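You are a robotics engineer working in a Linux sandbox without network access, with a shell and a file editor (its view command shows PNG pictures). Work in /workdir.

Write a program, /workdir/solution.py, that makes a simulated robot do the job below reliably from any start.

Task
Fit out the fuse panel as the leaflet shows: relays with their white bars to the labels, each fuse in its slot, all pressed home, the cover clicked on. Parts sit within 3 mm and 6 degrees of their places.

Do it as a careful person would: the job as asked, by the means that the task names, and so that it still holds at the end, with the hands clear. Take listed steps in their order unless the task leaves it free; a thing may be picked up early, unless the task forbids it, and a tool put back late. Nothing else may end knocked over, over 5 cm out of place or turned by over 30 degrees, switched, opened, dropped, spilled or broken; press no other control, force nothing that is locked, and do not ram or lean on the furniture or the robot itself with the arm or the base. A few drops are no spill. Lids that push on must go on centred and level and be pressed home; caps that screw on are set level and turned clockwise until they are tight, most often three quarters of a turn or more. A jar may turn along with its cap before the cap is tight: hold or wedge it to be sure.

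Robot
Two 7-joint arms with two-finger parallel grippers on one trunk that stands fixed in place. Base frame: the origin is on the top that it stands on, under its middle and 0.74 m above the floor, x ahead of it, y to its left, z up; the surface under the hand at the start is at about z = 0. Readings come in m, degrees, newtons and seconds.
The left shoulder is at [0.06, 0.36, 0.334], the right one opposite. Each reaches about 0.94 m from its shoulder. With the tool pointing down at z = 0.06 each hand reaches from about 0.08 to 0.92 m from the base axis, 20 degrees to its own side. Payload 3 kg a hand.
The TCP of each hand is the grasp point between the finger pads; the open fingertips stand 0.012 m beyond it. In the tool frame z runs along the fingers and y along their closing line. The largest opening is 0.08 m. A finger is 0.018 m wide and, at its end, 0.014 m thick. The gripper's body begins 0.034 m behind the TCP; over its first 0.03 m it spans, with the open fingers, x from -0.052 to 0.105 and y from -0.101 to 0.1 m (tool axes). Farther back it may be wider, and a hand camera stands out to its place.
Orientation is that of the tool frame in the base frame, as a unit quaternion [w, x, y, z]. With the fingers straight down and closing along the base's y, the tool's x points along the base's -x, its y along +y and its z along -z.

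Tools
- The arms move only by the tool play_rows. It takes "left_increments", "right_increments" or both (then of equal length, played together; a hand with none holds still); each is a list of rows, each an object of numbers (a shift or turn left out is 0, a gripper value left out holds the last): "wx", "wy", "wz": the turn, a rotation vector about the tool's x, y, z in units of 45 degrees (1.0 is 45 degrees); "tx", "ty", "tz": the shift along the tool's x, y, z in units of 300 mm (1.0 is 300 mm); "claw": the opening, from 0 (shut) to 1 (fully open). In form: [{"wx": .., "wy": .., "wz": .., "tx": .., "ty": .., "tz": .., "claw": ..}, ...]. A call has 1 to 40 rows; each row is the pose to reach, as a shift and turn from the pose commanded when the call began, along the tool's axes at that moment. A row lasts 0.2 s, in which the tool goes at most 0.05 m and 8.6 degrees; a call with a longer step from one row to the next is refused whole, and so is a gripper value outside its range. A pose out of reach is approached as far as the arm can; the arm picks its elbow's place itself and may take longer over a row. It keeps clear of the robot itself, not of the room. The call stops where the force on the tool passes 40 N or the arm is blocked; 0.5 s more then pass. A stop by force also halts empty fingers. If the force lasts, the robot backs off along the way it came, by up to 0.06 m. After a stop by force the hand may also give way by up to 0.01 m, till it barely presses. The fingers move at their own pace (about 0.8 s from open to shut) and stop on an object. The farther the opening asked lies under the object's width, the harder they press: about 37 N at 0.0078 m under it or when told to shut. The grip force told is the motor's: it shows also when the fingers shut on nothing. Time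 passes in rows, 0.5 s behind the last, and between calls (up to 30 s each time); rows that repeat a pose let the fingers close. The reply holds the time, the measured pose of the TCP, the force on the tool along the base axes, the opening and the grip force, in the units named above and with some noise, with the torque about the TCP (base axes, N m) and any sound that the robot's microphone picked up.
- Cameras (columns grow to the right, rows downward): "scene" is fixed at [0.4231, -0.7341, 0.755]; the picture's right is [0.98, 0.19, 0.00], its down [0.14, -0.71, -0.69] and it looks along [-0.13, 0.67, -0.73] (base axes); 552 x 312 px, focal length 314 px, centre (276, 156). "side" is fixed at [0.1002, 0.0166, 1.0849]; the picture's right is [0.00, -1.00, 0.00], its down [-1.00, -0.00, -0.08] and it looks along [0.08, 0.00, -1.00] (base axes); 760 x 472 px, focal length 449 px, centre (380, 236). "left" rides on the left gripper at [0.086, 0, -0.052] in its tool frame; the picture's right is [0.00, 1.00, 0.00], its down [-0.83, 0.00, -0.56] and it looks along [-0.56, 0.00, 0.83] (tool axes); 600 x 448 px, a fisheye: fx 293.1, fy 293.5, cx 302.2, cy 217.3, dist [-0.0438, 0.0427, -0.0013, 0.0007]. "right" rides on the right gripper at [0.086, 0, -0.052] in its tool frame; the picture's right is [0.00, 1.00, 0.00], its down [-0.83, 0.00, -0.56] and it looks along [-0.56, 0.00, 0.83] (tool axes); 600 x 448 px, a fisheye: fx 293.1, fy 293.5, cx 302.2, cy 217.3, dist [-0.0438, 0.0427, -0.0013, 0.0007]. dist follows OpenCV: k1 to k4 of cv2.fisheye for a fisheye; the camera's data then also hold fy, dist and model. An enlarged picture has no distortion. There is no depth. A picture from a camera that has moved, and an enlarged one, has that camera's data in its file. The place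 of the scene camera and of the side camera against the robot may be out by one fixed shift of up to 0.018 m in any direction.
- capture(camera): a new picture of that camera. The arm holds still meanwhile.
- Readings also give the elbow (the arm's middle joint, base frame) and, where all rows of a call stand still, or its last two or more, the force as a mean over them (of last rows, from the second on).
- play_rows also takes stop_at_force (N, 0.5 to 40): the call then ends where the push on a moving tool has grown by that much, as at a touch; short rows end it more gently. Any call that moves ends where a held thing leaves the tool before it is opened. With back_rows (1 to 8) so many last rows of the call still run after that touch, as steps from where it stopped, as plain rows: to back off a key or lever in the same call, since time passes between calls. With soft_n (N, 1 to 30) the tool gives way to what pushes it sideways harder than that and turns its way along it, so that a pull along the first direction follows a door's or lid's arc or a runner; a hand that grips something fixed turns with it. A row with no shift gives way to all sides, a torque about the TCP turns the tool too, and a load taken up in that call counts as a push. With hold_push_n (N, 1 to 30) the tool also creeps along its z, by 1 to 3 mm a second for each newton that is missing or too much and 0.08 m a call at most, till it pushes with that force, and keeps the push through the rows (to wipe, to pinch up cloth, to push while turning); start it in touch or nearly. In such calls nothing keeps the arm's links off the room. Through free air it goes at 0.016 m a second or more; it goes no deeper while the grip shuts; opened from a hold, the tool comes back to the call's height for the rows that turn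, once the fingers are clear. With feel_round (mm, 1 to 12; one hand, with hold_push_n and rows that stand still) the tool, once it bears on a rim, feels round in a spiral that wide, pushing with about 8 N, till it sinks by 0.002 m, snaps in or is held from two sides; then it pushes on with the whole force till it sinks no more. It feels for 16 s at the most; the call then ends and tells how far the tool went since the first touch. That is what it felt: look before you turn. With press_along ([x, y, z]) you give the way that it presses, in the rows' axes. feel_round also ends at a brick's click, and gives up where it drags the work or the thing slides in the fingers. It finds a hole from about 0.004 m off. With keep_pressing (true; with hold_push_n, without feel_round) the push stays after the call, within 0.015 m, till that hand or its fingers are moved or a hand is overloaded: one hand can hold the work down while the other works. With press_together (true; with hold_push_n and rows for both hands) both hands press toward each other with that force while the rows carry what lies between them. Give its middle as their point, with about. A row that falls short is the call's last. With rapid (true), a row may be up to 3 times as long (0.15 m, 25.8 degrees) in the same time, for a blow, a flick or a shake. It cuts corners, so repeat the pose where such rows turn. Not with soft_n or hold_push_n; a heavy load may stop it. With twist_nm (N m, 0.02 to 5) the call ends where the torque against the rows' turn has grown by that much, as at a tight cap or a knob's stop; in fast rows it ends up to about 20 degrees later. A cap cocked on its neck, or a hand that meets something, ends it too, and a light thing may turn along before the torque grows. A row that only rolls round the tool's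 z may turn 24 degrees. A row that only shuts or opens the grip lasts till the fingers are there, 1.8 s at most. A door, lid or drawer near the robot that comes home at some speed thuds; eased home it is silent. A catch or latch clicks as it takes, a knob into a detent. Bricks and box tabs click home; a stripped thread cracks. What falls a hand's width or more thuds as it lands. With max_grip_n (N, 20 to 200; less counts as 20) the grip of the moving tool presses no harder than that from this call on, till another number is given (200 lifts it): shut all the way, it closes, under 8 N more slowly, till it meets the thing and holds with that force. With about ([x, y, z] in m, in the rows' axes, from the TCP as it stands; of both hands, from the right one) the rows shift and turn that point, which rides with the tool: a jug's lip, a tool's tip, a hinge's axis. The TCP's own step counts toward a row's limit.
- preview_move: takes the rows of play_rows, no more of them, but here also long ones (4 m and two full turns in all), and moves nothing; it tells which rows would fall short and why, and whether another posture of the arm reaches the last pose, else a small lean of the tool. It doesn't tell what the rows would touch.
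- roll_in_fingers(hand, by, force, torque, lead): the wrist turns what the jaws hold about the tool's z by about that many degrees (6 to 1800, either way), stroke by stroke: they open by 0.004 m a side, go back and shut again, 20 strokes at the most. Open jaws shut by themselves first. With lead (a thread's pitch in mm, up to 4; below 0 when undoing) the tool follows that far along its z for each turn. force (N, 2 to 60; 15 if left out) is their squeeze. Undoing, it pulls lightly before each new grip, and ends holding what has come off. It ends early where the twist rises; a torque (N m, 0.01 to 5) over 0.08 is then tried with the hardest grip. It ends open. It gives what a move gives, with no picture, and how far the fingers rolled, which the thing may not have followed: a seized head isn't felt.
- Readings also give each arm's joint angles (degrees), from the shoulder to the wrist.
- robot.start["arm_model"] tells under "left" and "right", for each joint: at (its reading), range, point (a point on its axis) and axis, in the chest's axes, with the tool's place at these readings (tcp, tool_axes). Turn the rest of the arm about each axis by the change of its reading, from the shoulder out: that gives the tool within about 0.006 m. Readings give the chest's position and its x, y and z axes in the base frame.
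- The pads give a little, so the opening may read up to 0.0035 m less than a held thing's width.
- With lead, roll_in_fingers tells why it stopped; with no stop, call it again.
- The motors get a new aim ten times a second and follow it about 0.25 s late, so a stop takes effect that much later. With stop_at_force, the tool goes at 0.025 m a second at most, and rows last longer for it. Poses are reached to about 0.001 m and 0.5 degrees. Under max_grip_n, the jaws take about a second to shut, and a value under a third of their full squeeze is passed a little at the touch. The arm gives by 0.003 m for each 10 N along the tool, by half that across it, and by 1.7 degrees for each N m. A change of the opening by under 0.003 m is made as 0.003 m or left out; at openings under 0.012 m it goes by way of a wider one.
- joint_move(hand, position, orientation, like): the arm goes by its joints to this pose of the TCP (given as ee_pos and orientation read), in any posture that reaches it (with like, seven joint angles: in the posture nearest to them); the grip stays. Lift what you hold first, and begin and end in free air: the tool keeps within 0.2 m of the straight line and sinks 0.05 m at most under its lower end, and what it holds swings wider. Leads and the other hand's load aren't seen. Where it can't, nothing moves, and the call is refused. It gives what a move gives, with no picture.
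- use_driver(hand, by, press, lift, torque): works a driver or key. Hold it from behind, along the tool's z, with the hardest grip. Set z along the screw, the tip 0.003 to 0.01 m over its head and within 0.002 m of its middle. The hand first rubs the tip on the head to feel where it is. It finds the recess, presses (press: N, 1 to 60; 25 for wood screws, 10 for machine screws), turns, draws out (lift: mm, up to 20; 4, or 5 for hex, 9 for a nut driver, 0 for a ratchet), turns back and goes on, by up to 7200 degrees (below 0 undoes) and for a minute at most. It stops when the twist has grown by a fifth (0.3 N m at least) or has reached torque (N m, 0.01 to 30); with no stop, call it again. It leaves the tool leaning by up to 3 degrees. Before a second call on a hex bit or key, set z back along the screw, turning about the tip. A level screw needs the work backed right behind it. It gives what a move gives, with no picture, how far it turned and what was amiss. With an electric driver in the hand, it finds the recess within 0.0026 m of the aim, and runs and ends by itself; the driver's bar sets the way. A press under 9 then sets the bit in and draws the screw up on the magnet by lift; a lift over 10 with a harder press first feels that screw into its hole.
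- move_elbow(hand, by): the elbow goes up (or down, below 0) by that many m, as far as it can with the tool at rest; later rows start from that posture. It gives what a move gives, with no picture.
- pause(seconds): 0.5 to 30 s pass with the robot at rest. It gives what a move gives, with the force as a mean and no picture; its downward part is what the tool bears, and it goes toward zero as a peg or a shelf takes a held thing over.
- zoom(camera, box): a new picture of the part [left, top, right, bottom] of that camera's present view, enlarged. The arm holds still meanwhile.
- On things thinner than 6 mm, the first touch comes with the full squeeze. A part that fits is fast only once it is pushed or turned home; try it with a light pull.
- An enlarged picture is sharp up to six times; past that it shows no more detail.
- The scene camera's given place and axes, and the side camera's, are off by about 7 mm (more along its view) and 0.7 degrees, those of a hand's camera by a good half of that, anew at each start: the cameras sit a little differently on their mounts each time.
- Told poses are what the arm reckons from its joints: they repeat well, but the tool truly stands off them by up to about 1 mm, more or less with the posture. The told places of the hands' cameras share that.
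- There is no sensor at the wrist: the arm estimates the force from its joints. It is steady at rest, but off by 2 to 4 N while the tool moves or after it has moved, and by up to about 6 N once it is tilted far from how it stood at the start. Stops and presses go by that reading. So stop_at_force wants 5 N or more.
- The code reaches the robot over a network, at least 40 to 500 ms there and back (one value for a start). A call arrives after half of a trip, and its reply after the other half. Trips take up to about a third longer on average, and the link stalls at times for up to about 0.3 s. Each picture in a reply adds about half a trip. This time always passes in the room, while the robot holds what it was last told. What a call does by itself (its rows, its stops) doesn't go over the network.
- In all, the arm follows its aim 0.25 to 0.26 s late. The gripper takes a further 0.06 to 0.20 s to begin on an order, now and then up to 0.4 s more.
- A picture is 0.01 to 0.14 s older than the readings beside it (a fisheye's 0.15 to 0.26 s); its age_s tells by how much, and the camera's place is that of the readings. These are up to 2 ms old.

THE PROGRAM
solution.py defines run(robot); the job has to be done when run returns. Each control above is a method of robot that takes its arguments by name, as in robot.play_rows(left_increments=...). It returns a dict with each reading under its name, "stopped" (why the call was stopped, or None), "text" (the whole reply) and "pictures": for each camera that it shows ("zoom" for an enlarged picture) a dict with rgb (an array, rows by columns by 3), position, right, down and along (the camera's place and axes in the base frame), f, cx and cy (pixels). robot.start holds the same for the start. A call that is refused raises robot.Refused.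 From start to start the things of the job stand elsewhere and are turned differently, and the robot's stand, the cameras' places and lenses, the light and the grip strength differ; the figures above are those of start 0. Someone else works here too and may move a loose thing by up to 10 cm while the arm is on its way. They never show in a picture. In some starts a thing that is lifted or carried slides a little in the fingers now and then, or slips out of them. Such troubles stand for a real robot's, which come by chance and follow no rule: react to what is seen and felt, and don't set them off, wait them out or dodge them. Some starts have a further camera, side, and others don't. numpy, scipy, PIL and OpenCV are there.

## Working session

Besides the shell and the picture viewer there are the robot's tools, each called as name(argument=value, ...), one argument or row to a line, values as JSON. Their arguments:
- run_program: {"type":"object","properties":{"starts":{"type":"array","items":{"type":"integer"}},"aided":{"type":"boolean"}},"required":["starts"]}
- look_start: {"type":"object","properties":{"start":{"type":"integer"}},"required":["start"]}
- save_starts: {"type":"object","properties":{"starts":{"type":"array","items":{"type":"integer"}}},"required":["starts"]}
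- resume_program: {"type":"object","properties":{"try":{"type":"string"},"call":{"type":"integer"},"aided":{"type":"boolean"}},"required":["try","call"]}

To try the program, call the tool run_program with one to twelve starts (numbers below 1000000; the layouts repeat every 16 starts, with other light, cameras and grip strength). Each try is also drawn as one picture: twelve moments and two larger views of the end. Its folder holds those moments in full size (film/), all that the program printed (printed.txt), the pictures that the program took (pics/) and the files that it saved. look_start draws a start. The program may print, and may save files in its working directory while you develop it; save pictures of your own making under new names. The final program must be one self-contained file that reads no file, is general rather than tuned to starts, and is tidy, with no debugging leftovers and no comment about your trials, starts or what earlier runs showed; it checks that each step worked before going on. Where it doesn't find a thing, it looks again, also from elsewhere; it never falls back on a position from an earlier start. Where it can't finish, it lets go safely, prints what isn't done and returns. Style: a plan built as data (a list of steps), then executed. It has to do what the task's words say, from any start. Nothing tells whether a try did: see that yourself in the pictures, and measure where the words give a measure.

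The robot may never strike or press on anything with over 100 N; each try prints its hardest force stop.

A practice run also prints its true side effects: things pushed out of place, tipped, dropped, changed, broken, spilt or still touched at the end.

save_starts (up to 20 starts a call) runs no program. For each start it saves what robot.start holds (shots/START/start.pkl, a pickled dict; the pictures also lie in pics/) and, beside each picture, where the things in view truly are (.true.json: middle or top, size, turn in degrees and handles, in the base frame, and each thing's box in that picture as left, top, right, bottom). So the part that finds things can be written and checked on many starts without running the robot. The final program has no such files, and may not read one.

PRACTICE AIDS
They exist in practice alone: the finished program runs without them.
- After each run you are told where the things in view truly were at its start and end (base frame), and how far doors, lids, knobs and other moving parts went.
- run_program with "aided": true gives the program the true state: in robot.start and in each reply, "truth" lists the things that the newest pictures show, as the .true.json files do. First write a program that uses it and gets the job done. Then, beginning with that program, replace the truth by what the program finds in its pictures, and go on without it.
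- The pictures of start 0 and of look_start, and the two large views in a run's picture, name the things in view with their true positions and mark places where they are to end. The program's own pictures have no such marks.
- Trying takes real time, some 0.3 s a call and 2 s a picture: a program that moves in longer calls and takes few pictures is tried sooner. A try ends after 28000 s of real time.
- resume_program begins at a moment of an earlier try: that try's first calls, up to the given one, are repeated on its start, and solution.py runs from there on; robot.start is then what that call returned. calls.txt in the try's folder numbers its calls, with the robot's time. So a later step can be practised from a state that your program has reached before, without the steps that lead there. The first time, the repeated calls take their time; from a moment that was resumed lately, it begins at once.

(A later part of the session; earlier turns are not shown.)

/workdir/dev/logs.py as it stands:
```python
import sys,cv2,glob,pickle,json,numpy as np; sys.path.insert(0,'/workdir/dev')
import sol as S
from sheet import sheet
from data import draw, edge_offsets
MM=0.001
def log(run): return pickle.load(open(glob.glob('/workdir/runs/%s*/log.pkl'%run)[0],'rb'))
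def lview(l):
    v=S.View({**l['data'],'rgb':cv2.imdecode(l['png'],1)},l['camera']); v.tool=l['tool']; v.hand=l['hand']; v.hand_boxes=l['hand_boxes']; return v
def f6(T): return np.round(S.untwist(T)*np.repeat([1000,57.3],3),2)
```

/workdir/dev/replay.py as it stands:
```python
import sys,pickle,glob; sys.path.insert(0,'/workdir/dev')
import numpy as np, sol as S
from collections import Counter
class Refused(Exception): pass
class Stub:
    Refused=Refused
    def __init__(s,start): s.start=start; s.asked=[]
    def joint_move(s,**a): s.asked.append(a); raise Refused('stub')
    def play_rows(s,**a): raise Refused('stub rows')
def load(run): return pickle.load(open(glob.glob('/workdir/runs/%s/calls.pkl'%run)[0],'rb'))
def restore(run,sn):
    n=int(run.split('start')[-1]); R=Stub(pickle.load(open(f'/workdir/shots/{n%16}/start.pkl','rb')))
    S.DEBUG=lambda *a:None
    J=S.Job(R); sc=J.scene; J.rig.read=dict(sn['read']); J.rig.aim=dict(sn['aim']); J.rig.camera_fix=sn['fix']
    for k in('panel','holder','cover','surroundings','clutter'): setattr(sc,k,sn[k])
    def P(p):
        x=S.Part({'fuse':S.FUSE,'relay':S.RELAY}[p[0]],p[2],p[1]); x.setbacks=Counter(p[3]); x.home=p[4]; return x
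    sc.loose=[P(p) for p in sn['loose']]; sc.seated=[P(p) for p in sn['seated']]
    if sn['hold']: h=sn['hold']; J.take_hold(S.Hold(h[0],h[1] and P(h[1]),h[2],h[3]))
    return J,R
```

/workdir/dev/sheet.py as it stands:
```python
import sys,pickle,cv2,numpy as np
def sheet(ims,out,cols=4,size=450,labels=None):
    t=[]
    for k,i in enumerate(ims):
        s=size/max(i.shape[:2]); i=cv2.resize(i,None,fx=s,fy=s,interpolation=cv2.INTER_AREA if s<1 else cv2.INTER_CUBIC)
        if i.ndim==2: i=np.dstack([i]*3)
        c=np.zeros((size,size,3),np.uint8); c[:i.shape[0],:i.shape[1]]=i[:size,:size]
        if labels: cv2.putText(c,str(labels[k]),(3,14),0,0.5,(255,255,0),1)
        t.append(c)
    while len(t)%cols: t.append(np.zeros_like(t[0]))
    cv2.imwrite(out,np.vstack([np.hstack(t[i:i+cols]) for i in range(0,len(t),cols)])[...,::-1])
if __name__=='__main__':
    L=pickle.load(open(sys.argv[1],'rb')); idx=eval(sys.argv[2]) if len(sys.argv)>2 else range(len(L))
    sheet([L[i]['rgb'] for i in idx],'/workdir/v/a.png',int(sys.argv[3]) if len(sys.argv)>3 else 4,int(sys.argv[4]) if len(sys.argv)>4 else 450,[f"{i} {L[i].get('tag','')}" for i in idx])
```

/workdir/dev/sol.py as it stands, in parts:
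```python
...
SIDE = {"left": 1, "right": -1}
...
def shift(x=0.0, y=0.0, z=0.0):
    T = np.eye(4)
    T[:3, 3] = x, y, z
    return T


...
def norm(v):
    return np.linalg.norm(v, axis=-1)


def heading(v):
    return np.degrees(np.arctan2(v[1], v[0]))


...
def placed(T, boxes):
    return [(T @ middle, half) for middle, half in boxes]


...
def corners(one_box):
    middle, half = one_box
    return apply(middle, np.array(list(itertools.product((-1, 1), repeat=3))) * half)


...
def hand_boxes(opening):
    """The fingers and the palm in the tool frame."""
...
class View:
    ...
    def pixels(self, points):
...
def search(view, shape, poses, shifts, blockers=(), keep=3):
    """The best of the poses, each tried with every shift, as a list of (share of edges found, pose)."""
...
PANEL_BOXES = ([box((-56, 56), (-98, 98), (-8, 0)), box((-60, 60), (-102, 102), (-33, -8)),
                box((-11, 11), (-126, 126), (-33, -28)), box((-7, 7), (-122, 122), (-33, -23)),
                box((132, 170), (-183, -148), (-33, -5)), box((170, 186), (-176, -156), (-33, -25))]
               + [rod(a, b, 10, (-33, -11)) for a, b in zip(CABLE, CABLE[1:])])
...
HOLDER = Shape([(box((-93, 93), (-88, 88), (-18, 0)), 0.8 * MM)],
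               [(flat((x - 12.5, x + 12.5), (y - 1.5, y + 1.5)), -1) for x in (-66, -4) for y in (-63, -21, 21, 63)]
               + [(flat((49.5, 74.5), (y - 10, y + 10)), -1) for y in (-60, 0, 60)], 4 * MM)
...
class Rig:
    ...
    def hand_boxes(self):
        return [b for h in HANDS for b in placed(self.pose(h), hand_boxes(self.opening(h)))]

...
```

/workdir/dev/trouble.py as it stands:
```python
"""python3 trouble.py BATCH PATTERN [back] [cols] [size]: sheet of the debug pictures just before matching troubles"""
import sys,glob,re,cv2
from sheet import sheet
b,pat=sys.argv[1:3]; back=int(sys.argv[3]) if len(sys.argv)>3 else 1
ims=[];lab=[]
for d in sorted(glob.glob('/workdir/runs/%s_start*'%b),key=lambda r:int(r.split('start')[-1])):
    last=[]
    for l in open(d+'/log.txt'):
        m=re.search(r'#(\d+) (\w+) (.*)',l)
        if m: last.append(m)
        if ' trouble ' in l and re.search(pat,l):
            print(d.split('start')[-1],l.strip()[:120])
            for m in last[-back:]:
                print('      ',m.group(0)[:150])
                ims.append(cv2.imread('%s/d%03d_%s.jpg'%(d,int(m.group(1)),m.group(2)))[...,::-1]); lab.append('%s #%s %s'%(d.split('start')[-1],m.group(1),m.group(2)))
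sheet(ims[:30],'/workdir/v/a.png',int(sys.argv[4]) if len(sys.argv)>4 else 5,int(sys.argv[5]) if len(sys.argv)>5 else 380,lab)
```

```bash
cd /workdir; cat >> dev/t_give.py <<'E'
print('--- radial')
R=[]
for hand,q,J,W,dx,p in rows:
    u=np.r_[0.06,0.36*S.SIDE[hand]]-p[:2]; r=np.linalg.norm(u); u/=r; v=np.array([-u[1],u[0]])
    R.append((r,W[:2]@u,W[:2]@v,W[2],dx[:2]@u*1e3,dx[:2]@v*1e3,dx[2]*1e3))
R=np.array(R)
for lo,hi in ((0.2,0.4),(0.4,0.5),(0.5,0.58),(0.58,0.66),(0.66,0.8)):
    X=R[(R[:,0]>=lo)&(R[:,0]<hi)]
    if len(X)<4: continue
    print(lo,hi,len(X),'mean Fu Fv Fz du dv dz',X[:,1:].mean(0).round(1),'sd',X[:,1:].std(0).round(1),'du~(Fu,Fz)',np.linalg.lstsq(X[:,[1,3]],X[:,4],rcond=None)[0].round(2),'Fu~(du,dz)',np.linalg.lstsq(X[:,[4,6]],X[:,1],rcond=None)[0].round(2))
A2=np.vstack([np.c_[(J[:,:3]*(J@W)[:,None]).T,np.diag(W[:3])] for _,_,J,W,dx,_ in rows])
c,_=nnls(A2,b); print((1/np.maximum(c,1e-9)).round(0),(A2@c-b).reshape(-1,3).std(0)*1000,(A2@c-b).reshape(-1,3).mean(0)*1000)
E
OMP_NUM_THREADS=1 python3 dev/t_give.py | sed -n '/radial/,$p'
```

```text
--- radial
0.2 0.4 13 mean Fu Fv Fz du dv dz [ 4.8  0.4 30.2 -0.3 -0.   7.8] sd [3.1 3.3 3.9 0.5 0.5 0.6] du~(Fu,Fz) [ 0.01 -0.01] Fu~(du,dz) [0.85 0.65]
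0.4 0.5 14 mean Fu Fv Fz du dv dz [ 7.6  1.4 26.2 -0.4  0.1  8.4] sd [3.1 1.2 3.2 0.6 0.4 0.6] du~(Fu,Fz) [ 0.16 -0.06] Fu~(du,dz) [3.19 1.06]
0.5 0.58 32 mean Fu Fv Fz du dv dz [ 5.9  0.1 21.9 -0.6  0.   8.3] sd [2.  1.7 2.8 0.5 0.4 0.8] du~(Fu,Fz) [ 0.14 -0.06] Fu~(du,dz) [1.75 0.84]
0.58 0.66 59 mean Fu Fv Fz du dv dz [ 6.7  0.3 21.8 -1.   0.1  9.9] sd [2.8 1.3 5.8 0.8 0.4 3. ] du~(Fu,Fz) [ 0.2  -0.11] Fu~(du,dz) [2.32 0.91]
0.66 0.8 62 mean Fu Fv Fz du dv dz [ 8.   0.2 24.1 -1.4  0.4 12.9] sd [3.5 1.3 6.5 1.  0.5 3.6] du~(Fu,Fz) [ 0.28 -0.15] Fu~(du,dz) [2.95 0.96]
[1.0000e+09 1.4750e+03 3.3360e+03 1.0000e+09 1.7200e+02 8.0050e+03
 1.0000e+09 1.3972e+04 7.5390e+03 3.9730e+03] [0.51062204 0.55914847 0.74029725] [ 0.09922471 -0.06149751 -0.01994138]
```

```bash
cd /workdir; grep -n -A14 "push (\[-1.00 5\|push (\[-[01].[0-9]* [45].[0-9]* 2[12].[0-9]*\], 0.003[89]" runs/024_start67/log.txt | cut -c1-150 | head -40; echo; grep -A12 "step put the cover" runs/024_start68/log.txt | cut -c1-170; tail -12 runs/024_start68/log.txt | cut -c1-200; for s in 71 75 77; do grep -A3 "push.*stopped" runs/024_start$s/log.txt | cut -c1-120 | head -8; done
```

```text
131: 619.7 c337 push ([-0.60 4.70 21.90], 0.003897, 0, None)
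132- 621.3 c338 push ([-1.90 7.60 28.60], 0.003597, 0, None)
133- 623.1 c339 push ([-2.40 7.20 33.00], 0.002097, 0, None)
134- 624.7 c341 #55 in_hand ((0.6548, 0.656), [-0.06 0.99 1.79 4.89 0.23 -0.33])
135- 629.8 c345 #56 in_slot (0.9592, [1.06 1.14 5.53 -0.68 0.07 0.04])
136- 638.1 c350 push ([-2.60 6.80 25.90], 0.0051, 0, None)
137- 639.7 c351 push ([-3.70 9.40 31.50], 0.0051, 0, None)
138- 641.5 c352 push ([-6.00 11.30 39.00], 0.005, 0, None)
139- 643.3 c353   play_rows heard: snap
140- 644.9 c354 step fit the orange fuse
141- 644.9 c354 direct (the orange fuse, right, 0.275, 0.02695)
142- 658.3 c361 #57 hover (0.8882, [-0.51 0.28 -0.31 -0.22 -0.16 0.00])
143- 664.0 c364 picked (right, 0.0281)
144- 671.8 c369 #58 in_hand ((0.8805), [-0.48 3.97 1.13 -3.13 -0.11 0.01])
145- 680.5 c374 #59 taker ((0.8513), [0.55 -2.34 -2.39 1.38 -0.28 0.26])

1244.2 c567 step put the cover on
1244.2 c567 direct (the cov er, right, 0.3028, 15, 0.1983)
1253.1 c570 #94 cover ((0.9586), [0.35 -0.53 0.04], [-0.44 -1.07 -0.06 0.01 -0.01 0.10])
1259.0 c573 picked (right, 0.0177)
1271.7 c579 #95 in_hand ((0.925), [0.81 0.10 -0.34 -0.42 -0.04 0.48])
1271.7 c579 #96 cover_panel (0.7018, [0.11 0.17 0.04 -0.12 0.70 0.07])
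1275.1 c581 #97 in_hand ((0.8803), [0.03 -0.45 -0.19 -0.10 -0.04 -0.10])
1275.1 c581 #98 cover_panel (0.7034, [0.43 0.39 -0.21 0.03 0.86 0.09])
1281.7 c584 entry ([0.32 -0.06], 0.00558, [1.20 2.00 -3.20], None)
1283.7 c585   play_rows stopped in row 6 (right hand): the force on the tool passed its limit at 50 N (the readings are from after the stop); the commanded pose is now th
1283.7 c585 push ([0.60 1.80 2.30], -0.0004797, 0, stopped in row 6 (right hand): the force on the tool passed its limit at 50 N (the readings are from after the stop); t
1284.7 c586   play_rows heard: snap
1289.3 c590 #99 cover ((0.9225), [0.31 -0.17 0.07], [-0.03 0.53 0.56 0.02 0.01 -0.21])
1253.1 c570 #94 cover ((0.9586), [0.35 -0.53 0.04], [-0.44 -1.07 -0.06 0.01 -0.01 0.10])
1259.0 c573 picked (right, 0.0177)
1271.7 c579 #95 in_hand ((0.925), [0.81 0.10 -0.34 -0.42 -0.04 0.48])
1271.7 c579 #96 cover_panel (0.7018, [0.11 0.17 0.04 -0.12 0.70 0.07])
1275.1 c581 #97 in_hand ((0.8803), [0.03 -0.45 -0.19 -0.10 -0.04 -0.10])
1275.1 c581 #98 cover_panel (0.7034, [0.43 0.39 -0.21 0.03 0.86 0.09])
1281.7 c584 entry ([0.32 -0.06], 0.00558, [1.20 2.00 -3.20], None)
1283.7 c585   play_rows stopped in row 6 (right hand): the force on the tool passed its limit at 50 N (the readings are from after the stop); the commanded pose is now the measured one
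1283.7 c585 push ([0.60 1.80 2.30], -0.0004797, 0, stopped in row 6 (right hand): the force on the tool passed its limit at 50 N (the readings are from after the stop); the commanded pose is now the m
1284.7 c586   play_rows heard: snap
1289.3 c590 #99 cover ((0.9225), [0.31 -0.17 0.07], [-0.03 0.53 0.56 0.02 0.01 -0.21])
1289.3 c590 step clear the hands
1125.4 c553 push ([1.20 0.30 1.50], -0.00105, 1, stopped in row 9 (left hand): the force on the tool passed its limit at
1129.7 c558 #89 in_slot (0.9554, [0.42 -0.61 -0.87 0.25 -0.20 0.08])
1129.7 c558 step fit the green fuse
1129.7 c558 direct (the green fuse, right, 1.467, 1.129)
 943.5 c423 push ([-0.80 0.20 2.40], -0.0004087, 1, stopped in row 9 (left hand): the force on the tool passed its limit
 949.8 c428 #82 in_slot (0.9208, [-0.31 0.81 1.64 -0.90 -0.13 0.02])
 949.8 c428 step fit the yellow fuse
 949.8 c428 direct (the yellow fuse, right, 0.433, 0.2034)
--
1309.6 c597 push ([2.60 -1.60 4.30], -0.0007306, 1, stopped in row 6 (right hand): the force on the tool passed its limi
1318.7 c603 #110 cover ((0.9162), [0.31 -0.27 0.07], [0.36 -0.81 0.37 0.01 0.01 0.14])
1318.7 c603 step clear the hands
 285.0 c126 push ([-0.70 0.70 2.70], -0.0002228, 1, stopped in row 8 (right hand): the force on the tool passed its limi
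 290.2 c131 #25 in_slot (0.9123, [-0.11 0.47 0.75 0.66 0.28 0.41])
 290.2 c131 step fit the grey relay
 290.2 c131 direct (the grey relay, left, 2.236, 0.1161)
--
 675.5 c327 push ([0.90 0.80 1.50], 0.0047, 0, stopped in row 3 (left hand): the force on the tool passed its limit at 4
 678.5 c329   play_rows heard: snap
 678.5 c329 push ([-2.10 4.70 19.70], 0.0015, 1, None)
```

```bash
cd /workdir; grep -h " trouble " runs/024_start*/log.txt | sed 's/.*trouble //; s/^[^:]*: //' | sed -E 's/(blue|green|yellow|red|orange|grey|brown) //; s/(left|right) //' | sort | uniq -c | sort -rn; for s in 64 72 73; do echo == $s; grep -B4 "stopped short" runs/024_start$s/log.txt | cut -c1-230; done
```

```text
      6 the fuse is not in the hand
      6 the fingers were stopped short of the fuse
      5 the relay is not in the hand
      3 the fuse isn't where it was
      1 the slot can't be made out
      1 the fuse has slid too far in the hand
      1 the fuse didn't go into its slot
== 64
 839.1 c437 trouble fit the red fuse: the red fuse is not in the left hand
 850.0 c443 #74 identify (((0.91, f)), (0.452, 0.081, 0.005), 157, 157, red)
 850.0 c443 direct (the red fuse, right, 1.162, 0.778)
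 859.8 c446 #75 hover (0.8971, [-0.84 0.22 -0.40 -0.53 -0.59 -0.02])
 866.3 c449 trouble fit the red fuse: the fingers were stopped short of the red fuse
 866.3 c449 direct (the red fuse, left, 1.744, 0.8526)
 877.4 c455 #76 hover (0.9004, [0.91 0.11 0.59 -0.31 0.07 0.19])
 883.7 c458 trouble fit the red fuse: the fingers were stopped short of the red fuse
 883.7 c458 direct (the red fuse, right, 2.017, 0.5873)
 895.1 c464 #77 hover (0.8823, [-1.15 0.11 -0.93 -0.10 0.01 0.15])
 901.5 c467 trouble fit the red fuse: the fingers were stopped short of the red fuse
 901.5 c467 direct (the red fuse, left, 2.766, 0.875)
 913.5 c474 #78 hover (0.9032, [1.01 0.02 1.03 -0.45 0.00 0.13])
 919.8 c477 trouble fit the red fuse: the fingers were stopped short of the red fuse
== 72
 841.6 c490 #81 in_slot (0.9594, [0.10 1.01 -0.02 -0.14 -0.34 0.09])
 841.6 c490 step fit the green fuse
 841.6 c490 restage (the green fuse, right, 2.503, 2.156)
 855.8 c497 #82 hover (0.9404, [-1.17 0.04 -0.78 0.46 -0.66 -0.01])
 861.5 c500 trouble fit the green fuse: the fingers were stopped short of the green fuse
== 73
 966.7 c517 step fit the blue fuse
 966.7 c517 restage (the blue fuse, left, 2.181, 2.107)
 972.1 c520 #87 hover (0.9054, [1.08 0.29 1.73 -0.81 -0.02 -0.01])
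 976.9 c522   play_rows stopped in row 14 (left hand): the force on the tool passed its limit at 40 N (the readings are from after the stop); the commanded pose is now the measured one
 978.9 c523 trouble fit the blue fuse: the fingers were stopped short of the blue fuse
```

```bash
cd /workdir; cat > dev/t_calls.py <<'E'
import sys,pickle,re,glob
c,s=pickle.load(open(glob.glob('/workdir/runs/%s/calls.pkl'%sys.argv[1])[0],'rb'))
hand=sys.argv[2]
for k in range(int(sys.argv[3]),int(sys.argv[4])+1):
    n,a,t=c[k-1]; g=lambda key:(re.search(hand+'_'+key+r': (.*)',t) or [0,''])[1]
    print(k,n[:6],{x:y for x,y in a.items() if x.startswith('stop')} or '',g('ee_pos'),g('orientation'),g('ft_force'),g('opening'),[l[:130] for l in t.split('\n') if l.startswith(('stopped','heard'))] or '')
E
python3 dev/t_calls.py 024_start64 right 446 449;  python3 dev/t_calls.py 024_start64 left 456 458; python3 dev/t_calls.py 024_start72 right 497 500; python3 dev/t_calls.py 024_start73 left 519 523; grep -A22 "c477 trouble" runs/024_start64/log.txt | cut -c1-150;  cd dev; python3 trouble.py 024 "stopped short" 1 3 500 >/dev/null; cat ../src/45*
```

```text
446 zoom      
447 play_r  [0.4495, 0.0913, 0.0783] [0.0, 0.57, 0.822, 0.001] [-0.9, -1.7, 2.1] 0.0382 
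448 play_r {'stop_at_force': 7} [0.4498, 0.0915, 0.0301] [-0.001, 0.569, 0.822, 0.0] [-2.7, -3.0, 1.0] 0.0382 ["stopped in row 12 (right hand): the force on the tool changed by as much as was asked; the commanded pose now lies on the row's li"]
449 play_r  [0.4493, 0.0908, 0.1089] [0.0, 0.569, 0.822, 0.001] [-1.6, -1.0, -0.7] 0.0382 
456 play_r  [0.4486, 0.0912, 0.0776] [-0.001, 0.569, 0.822, -0.001] [1.4, 3.3, 0.8] 0.035 
457 play_r {'stop_at_force': 7} [0.4493, 0.09, 0.031] [-0.001, 0.57, 0.822, -0.001] [1.1, 1.2, 2.2] 0.035 ["stopped in row 12 (left hand): the force on the tool changed by as much as was asked; the commanded pose now lies on the row's lin"]
458 play_r  [0.4489, 0.0905, 0.109] [0.0, 0.57, 0.822, -0.002] [1.1, 1.9, -1.3] 0.035 
497 zoom      
498 play_r  [0.2556, 0.1552, 0.0773] [-0.001, 0.256, 0.967, 0.0] [-0.7, -2.3, -2.9] 0.0353 
499 play_r {'stop_at_force': 7} [0.2562, 0.1553, 0.0371] [-0.001, 0.257, 0.966, -0.001] [-0.7, 0.4, 0.4] 0.0353 ["stopped in row 10 (right hand): the force on the tool changed by as much as was asked; the commanded pose now lies on the row's li"]
500 play_r  [0.2554, 0.1549, 0.1089] [-0.001, 0.256, 0.967, 0.0] [0.8, -1.3, -1.3] 0.0353 
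519 play_r  [0.4067, -0.0676, 0.1083] [-0.001, 0.81, 0.586, 0.0] [-1.3, 1.1, 0.5] 0.044 
520 zoom      
521 play_r  [0.4059, -0.0691, 0.078] [-0.001, 0.81, 0.586, 0.001] [-0.3, 0.8, 0.6] 0.044 
522 play_r {'stop_at_force': 7} [0.4054, -0.0691, 0.0196] [-0.001, 0.81, 0.586, 0.0] [-0.6, 0.9, 0.7] 0.044 ['stopped in row 14 (left hand): the force on the tool passed its limit at 40 N (the readings are from after the stop); the commande']
523 play_r  [0.4063, -0.0697, 0.1083] [-0.001, 0.81, 0.586, 0.001] [0.0, 0.3, 1.7] 0.044 
 919.8 c477 trouble fit the red fuse: the fingers were stopped short of the red fuse
 919.8 c477 restage (the red fuse, left, 0.03268, 0.02763)
 923.2 c480 #79 hover (0.8983, [0.14 -0.05 -0.07 -0.20 -0.03 0.13])
 929.2 c483 picked (left, 0.0282)
 940.6 c490 #80 identify (((0.89, f)), (0.346, 0.182, 0.022), 157, 157, red)
 940.6 c490 direct (the red fuse, right, 0.5695, 0.1103)
 954.1 c497 #81 hover (0.913, [-1.18 0.02 -0.86 -0.53 -0.00 -0.08])
 959.8 c500 picked (right, 0.0282)
 961.8 c501 refused joint_move was refused: it found no way there; nothing moved
 961.8 c502   preview_move right hand would fall short: row 1 (row 1: joint 7 at its end (1 is at the shoulder); short by 0.195 m and 120.0 degrees; a
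 968.3 c506 #82 in_hand ((0.8628), [0.37 4.01 -1.41 -1.77 -0.16 0.05])
 975.7 c511 #83 taker ((0.83), [-1.51 -1.22 -0.93 0.96 0.28 0.05])
 979.7 c513 took (0.0282, [1.10 1.80 -1.30], [-1.10 -2.10 -0.50])
 995.5 c521 #84 in_hand ((0.8737), [-1.06 -1.40 -0.92 0.04 0.01 0.38])
 995.5 c522 #85 panel (0.9712, [-0.92 -0.76 0.48 -0.06 0.05 0.01])
1001.9 c525 entry ([-0.65 0.16], 0.00431, [0.40 1.60 2.00], None)
1004.7 c526   play_rows heard: snap
1004.7 c526 push ([-3.50 4.10 22.20], -0.0007103, 1, None)
1009.3 c531 #86 in_slot (0.9197, [-0.09 -0.12 1.73 -0.80 -0.01 0.03])
1009.3 c531 step fit the yellow fuse
1009.3 c531 restage (the yellow fuse, left, 0.5214, 0.3468)
1015.2 c534 #87 hover (0.9368, [0.44 0.02 -0.97 0.02 0.08 0.07])
1021.3 c537 picked (left, 0.0282)
# ---------------------------------------------------------------- ways to take a part

Grasp = namedtuple("Grasp", "cost tool opening width")
PASSING_OFFSET = 10.25 * MM
FLOOR_GAP = 1.5 * MM
LAYING_TILTS = range(-45, 46, 3)


def clearance(tools, opening, boxes, floor):
    """How far the hand keeps from the boxes at each of the tool's poses; the fingers may come near the floor."""
    places = tools[:, :3, 3]
    higher = [b for b in near(boxes, places, 0.09) if corners(b)[:, 2].max() > floor + FLOOR_GAP]
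    fingers = distance_to(higher, apply(tools, finger_points(opening))).min(1)
    middles = apply(tools, PALM_BALLS[:, :3])
    palm = (np.minimum(distance_to(near(boxes, places, 0.25), middles), middles[..., 2]) - PALM_BALLS[:, 3]).min(1)
    return np.min([fingers, palm - 2 * MM, foot_gap(middles, PALM_BALLS[:, 3])], 0)


def tip_drop(tilt):
    """How far the fingers reach below the TCP."""
    return FINGERTIP * np.cos(np.radians(tilt)) + PAD_HALF * np.sin(np.radians(abs(tilt)))


def laying_tilts(kind, held):
    """Tilts of the tool as (how upright the held part is then, tilt), the flattest first."""
    return sorted((round(kind.uprightness(tool_down((0, 0, 0), 0, tilt) @ held)), tilt) for tilt in LAYING_TILTS)


def grasps(part, boxes, to_pass):
    """Grasps across a resting part, never from head to legs, that keep clear of the boxes; the best first.

    To be passed on, a part is taken across its width near the legs, with the camera on their side.
    """
    T, kind = part.pose, part.kind
    if to_pass and kind.uprightness(T) > 10:
        return []
    points = apply(T, kind.corners)
    floor, top = points[:, 2].min(), apply(T, corners(kind.body))[:, 2].max()
    heights = {max(floor + FLOOR_GAP, top - depth * MM) for depth in ((17,) if to_pass else (17, 9, 5.5))}
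    tilts = (0, 12, -12, 25, -25, 38, -38) if not to_pass else (-20,) if part.pinched else (0, -10)
    found = []
    for (closing, along), side in itertools.product(itertools.permutations({0, 1, 2} - {np.abs(T[2, :3]).argmax()}),
                                                    (1, -1)):
        if closing == 2 or to_pass and (along != 2 or side > 0):
            continue
        offsets = [PASSING_OFFSET] if to_pass else np.array([0, -6, 6, -11, 11] if along == 2 else [0, -3, 3]) * MM
        yaw = heading(side * T[:3, along])
        awkward = {tilt: abs(tilt) / 40 + laying_tilts(kind, inv(tool_down((0, 0, 0), yaw, tilt)) @ T)[0][0] / 12
                   for tilt in tilts}
        ways = list(itertools.product(tilts, offsets, heights))
        effort = np.array([awkward[tilt] + (not to_pass) * abs(offset) / 0.02 + (height - min(heights)) / 0.03
                           + (top - height < 6 * MM) * 0.5 for tilt, offset, height in ways])
        for skew in (0,) if to_pass else (0, 15, -15, 30, -30):
            frame = shift(*T[:2, 3]) @ turn("z", yaw + skew)
            across = apply(inv(frame), points)[:, 1]
            width, middle = np.ptp(across), (across.max() + across.min()) / 2
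            tools = np.array([frame @ tool_down((offset, middle, height + tip_drop(tilt)), 0, tilt)
                              for tilt, offset, height in ways])
            for gaps in np.array([(5, 5), (3, 3), (1.5, 5), (5, 1.5), (1.5, 1.5)]) * MM:
                moved = tools @ shift(y=(gaps[0] - gaps[1]) / 2)
                room = clearance(moved, width + gaps.sum(), boxes, floor)
                costs = (effort + (skew / 15) ** 2 + 3 * np.exp(-np.maximum(room, 0) / (1.5 * MM))
                         + 2 * np.exp(-gaps / MM).sum())
                found += [Grasp(costs[k], moved[k], width + gaps.sum(), width) for k in np.flatnonzero(room > 0.8 * MM)]
    return sorted(found, key=lambda grasp: grasp.cost)


def pulls(part, boxes):
    """Level shifts of several lengths along which a resting part can be drawn furthest from the boxes."""
    points = apply(part.pose, part.kind.shape.points[::3])
    walls = [b for b in near(boxes, points, 0.2) if corners(b)[:, 2].max() > points[:, 2].min() + 2 * MM]
    found = []
    for length in (0.025, 0.05, 0.09, 0.14):
        free = []
        for yaw in range(0, 360, 15):
            pull = turn("z", yaw)[:3, 0] * length
            steps = np.linspace(0, 1, int(length / (3 * MM)))[:, None, None]
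            gaps = distance_to(walls, points + steps * pull).min(1)
            if gaps.min() > min(gaps[0], 4 * MM) - MM:
                free.append((gaps[-1], pull))
        found += [pull for _, pull in sorted(free, key=lambda pair: -pair[0])[:6:2]]
    return found


def touches(part, boxes):
    """Ways to press on a resting part's top from all sides, clear of the boxes, as (cost, tool, opening).

    The fingers are shut; where that leaves the hand no room, one finger of the open hand reaches in.
    """
    heights = apply(part.pose, corners(part.kind.body))[:, 2]
    offsets = np.array([(0, 0, 0), (6, 0, 0), (-6, 0, 0), (0, 6, 0), (0, -6, 0)]) * MM
    for tilt, yaw in itertools.product(range(-30, 46, 15), range(0, 360, 30)):
        for opening, reaches in ((0, [0]), (FULL_OPENING, [-47 * MM, 47 * MM])):
            ways = list(itertools.product((tilt, tilt - 5, tilt + 5), range(yaw - 10, yaw + 16, 5), reaches))
            tools = np.array([tool_down((*part.pose[:2, 3], heights.max() + tip_drop(a)), b, a) @ shift(y=reach)
                              for a, b, reach in ways])
            tools = np.vstack([shift(*offset) @ tools for offset in offsets])
            rooms = clearance(tools, opening, boxes, heights.min())
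            costs = (np.abs(tools[:, 2, 0]) * 1.5 + np.repeat(norm(offsets), len(ways)) / 0.015 + (opening > 0)
                     + 3 * np.exp(-np.maximum(rooms, 0) / (2 * MM)))
            if rooms[costs.argmin()] > MM:
                yield costs.min(), tools[costs.argmin()], opening
                break


def head_grasp(held, roll=0, depth=13 * MM):
    """The taker's tool in the frame of a part that the giver holds at `held`; unrolled, its camera is on the far side."""
    return tool_down((0, 0, depth), 90 * round(heading(held[2, :2]) / 90) + roll)
```

View /workdir/v/a.png

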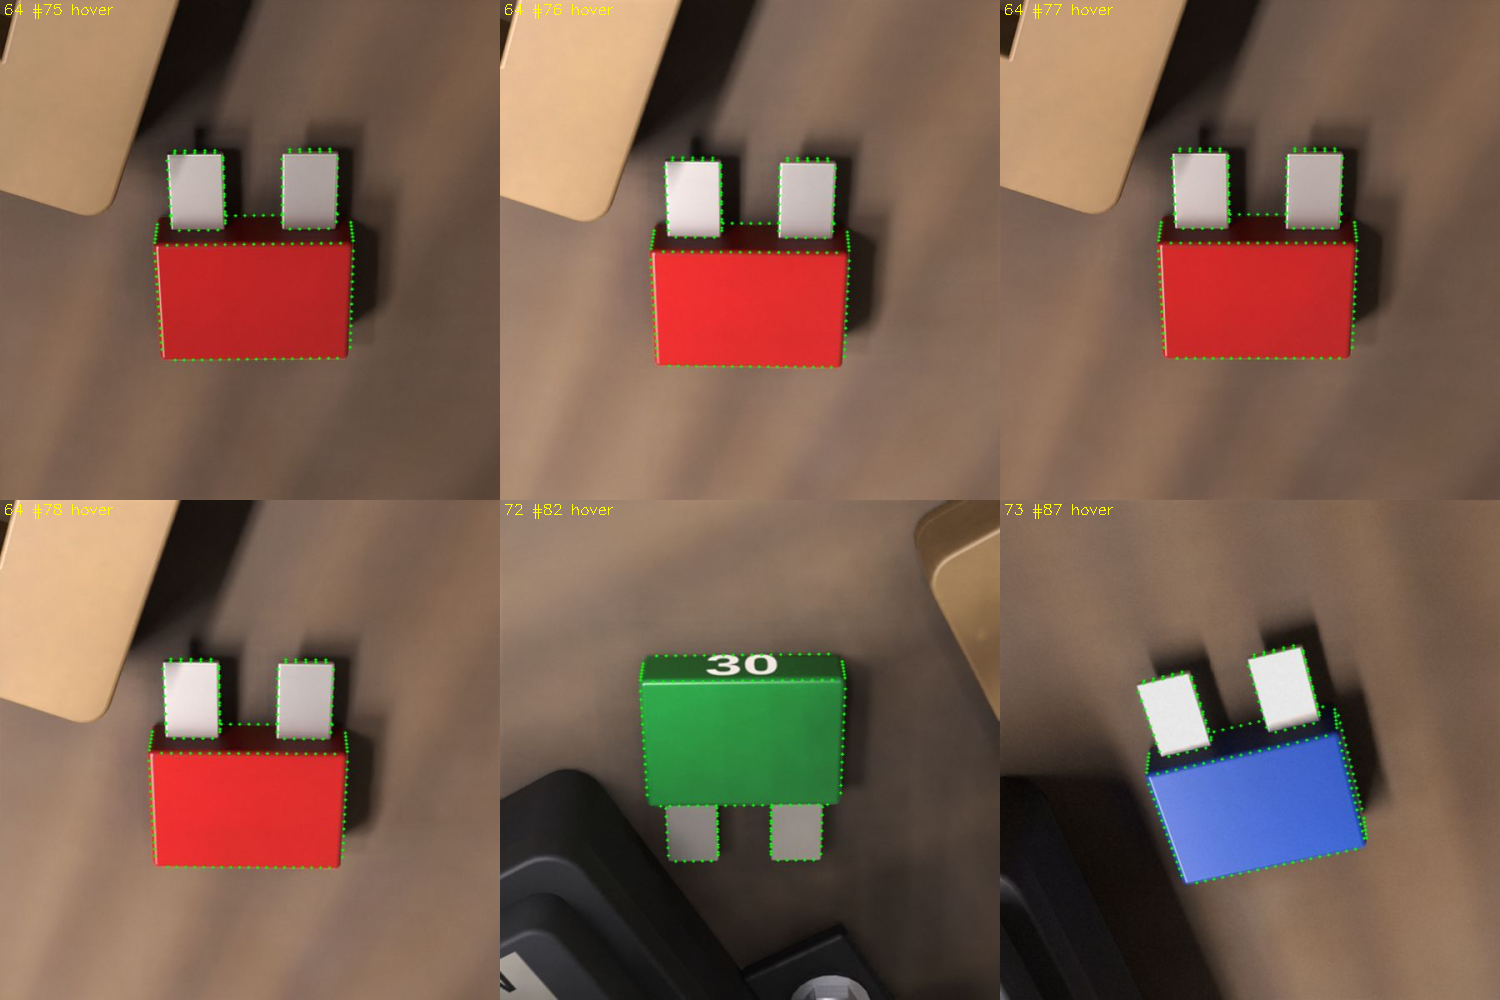

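```bash
cd /workdir/dev; cat > t_ov.py <<'E'
from logs import *
import replay as RP
from scipy.spatial.transform import Rotation
ims=[]
for run,k,call,pos,quat,op in (('024_start64',75,449,[0.4498,0.0915,0.0301],[-0.001,0.569,0.822,0],0.0382),('024_start72',82,500,[0.2562,0.1553,0.0371],[-0.001,0.257,0.966,-0.001],0.0353),('024_start73',87,523,[0.4054,-0.0691,0.0196],[-0.001,0.81,0.586,0],0.044)):
    l=log(run)[k]; v=lview(l); calls,sn=RP.load(run); s=[x for x in sn if x['call']==call][0]
    im=v.rgb.copy(); T=S.shift(*pos); T[:3,:3]=Rotation.from_quat(np.roll(quat,-1)).as_matrix()
    def edges(b,col):
        c=S.corners(b)
        for i in range(8):
            for j in (1,2,4):
                if not i&j:
                    P=v.pixels(np.linspace(c[i],c[i|j],30)); cv2.polylines(im,[P.round().astype(np.int32)],False,col,1)
    for b in S.placed(s['holder'],S.HOLDER.boxes)+S.placed(s['panel'],S.PANEL_BOXES[:4]): edges(b,(0,255,255))
    for b in S.placed(T,S.hand_boxes(op))[1::3]: edges(b,(255,0,255))
    print(run,s['holder'][:3,3].round(4),S.heading(s['holder'][:3,0]).round(1),s['panel'][:3,3].round(4),S.heading(s['panel'][:3,0]).round(1))
    ims.append(im)
sheet(ims,'/workdir/v/a.png',3,640,['']*3)
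E
OMP_NUM_THREADS=1 python3 t_ov.py; grep -E "holder" ../runs/024_start64/log.txt | cut -c1-200; grep -o "wooden fuse holder[^;]*" -h ../runs/024_start64/*.txt | head -3; cat ../shots/0/pics/*side*.true.json | python3 -c "
import json,sys
d=json.load(sys.stdin); d=d['things'] if isinstance(d,dict) else d
print([t for t in d if 'holder' in t['name']])"
```

```text
024_start64 [0.3349 0.1825 0.018 ] -0.1 [ 0.3098 -0.0698  0.033 ] 0.1
024_start72 [0.3354 0.2792 0.018 ] 0.2 [0.3105 0.0298 0.033 ] 0.3
024_start73 [0.3341 0.0795 0.018 ] -0.0 [ 0.3098 -0.1691  0.033 ] -0.1
  84.8 c44 #5 holder (0.9876, [1.88 1.48 -0.52 0.06 -0.01 -0.07])
[{'name': 'wooden fuse holder', 'centre': [0.335, 0.18, 0.009], 'size': [0.176, 0.186, 0.018], 'yaw': -90.0, 'tilt': 0, 'foot_top_z': [0.0, 0.018], 'box': [269, 140, 345, 219]}]
```

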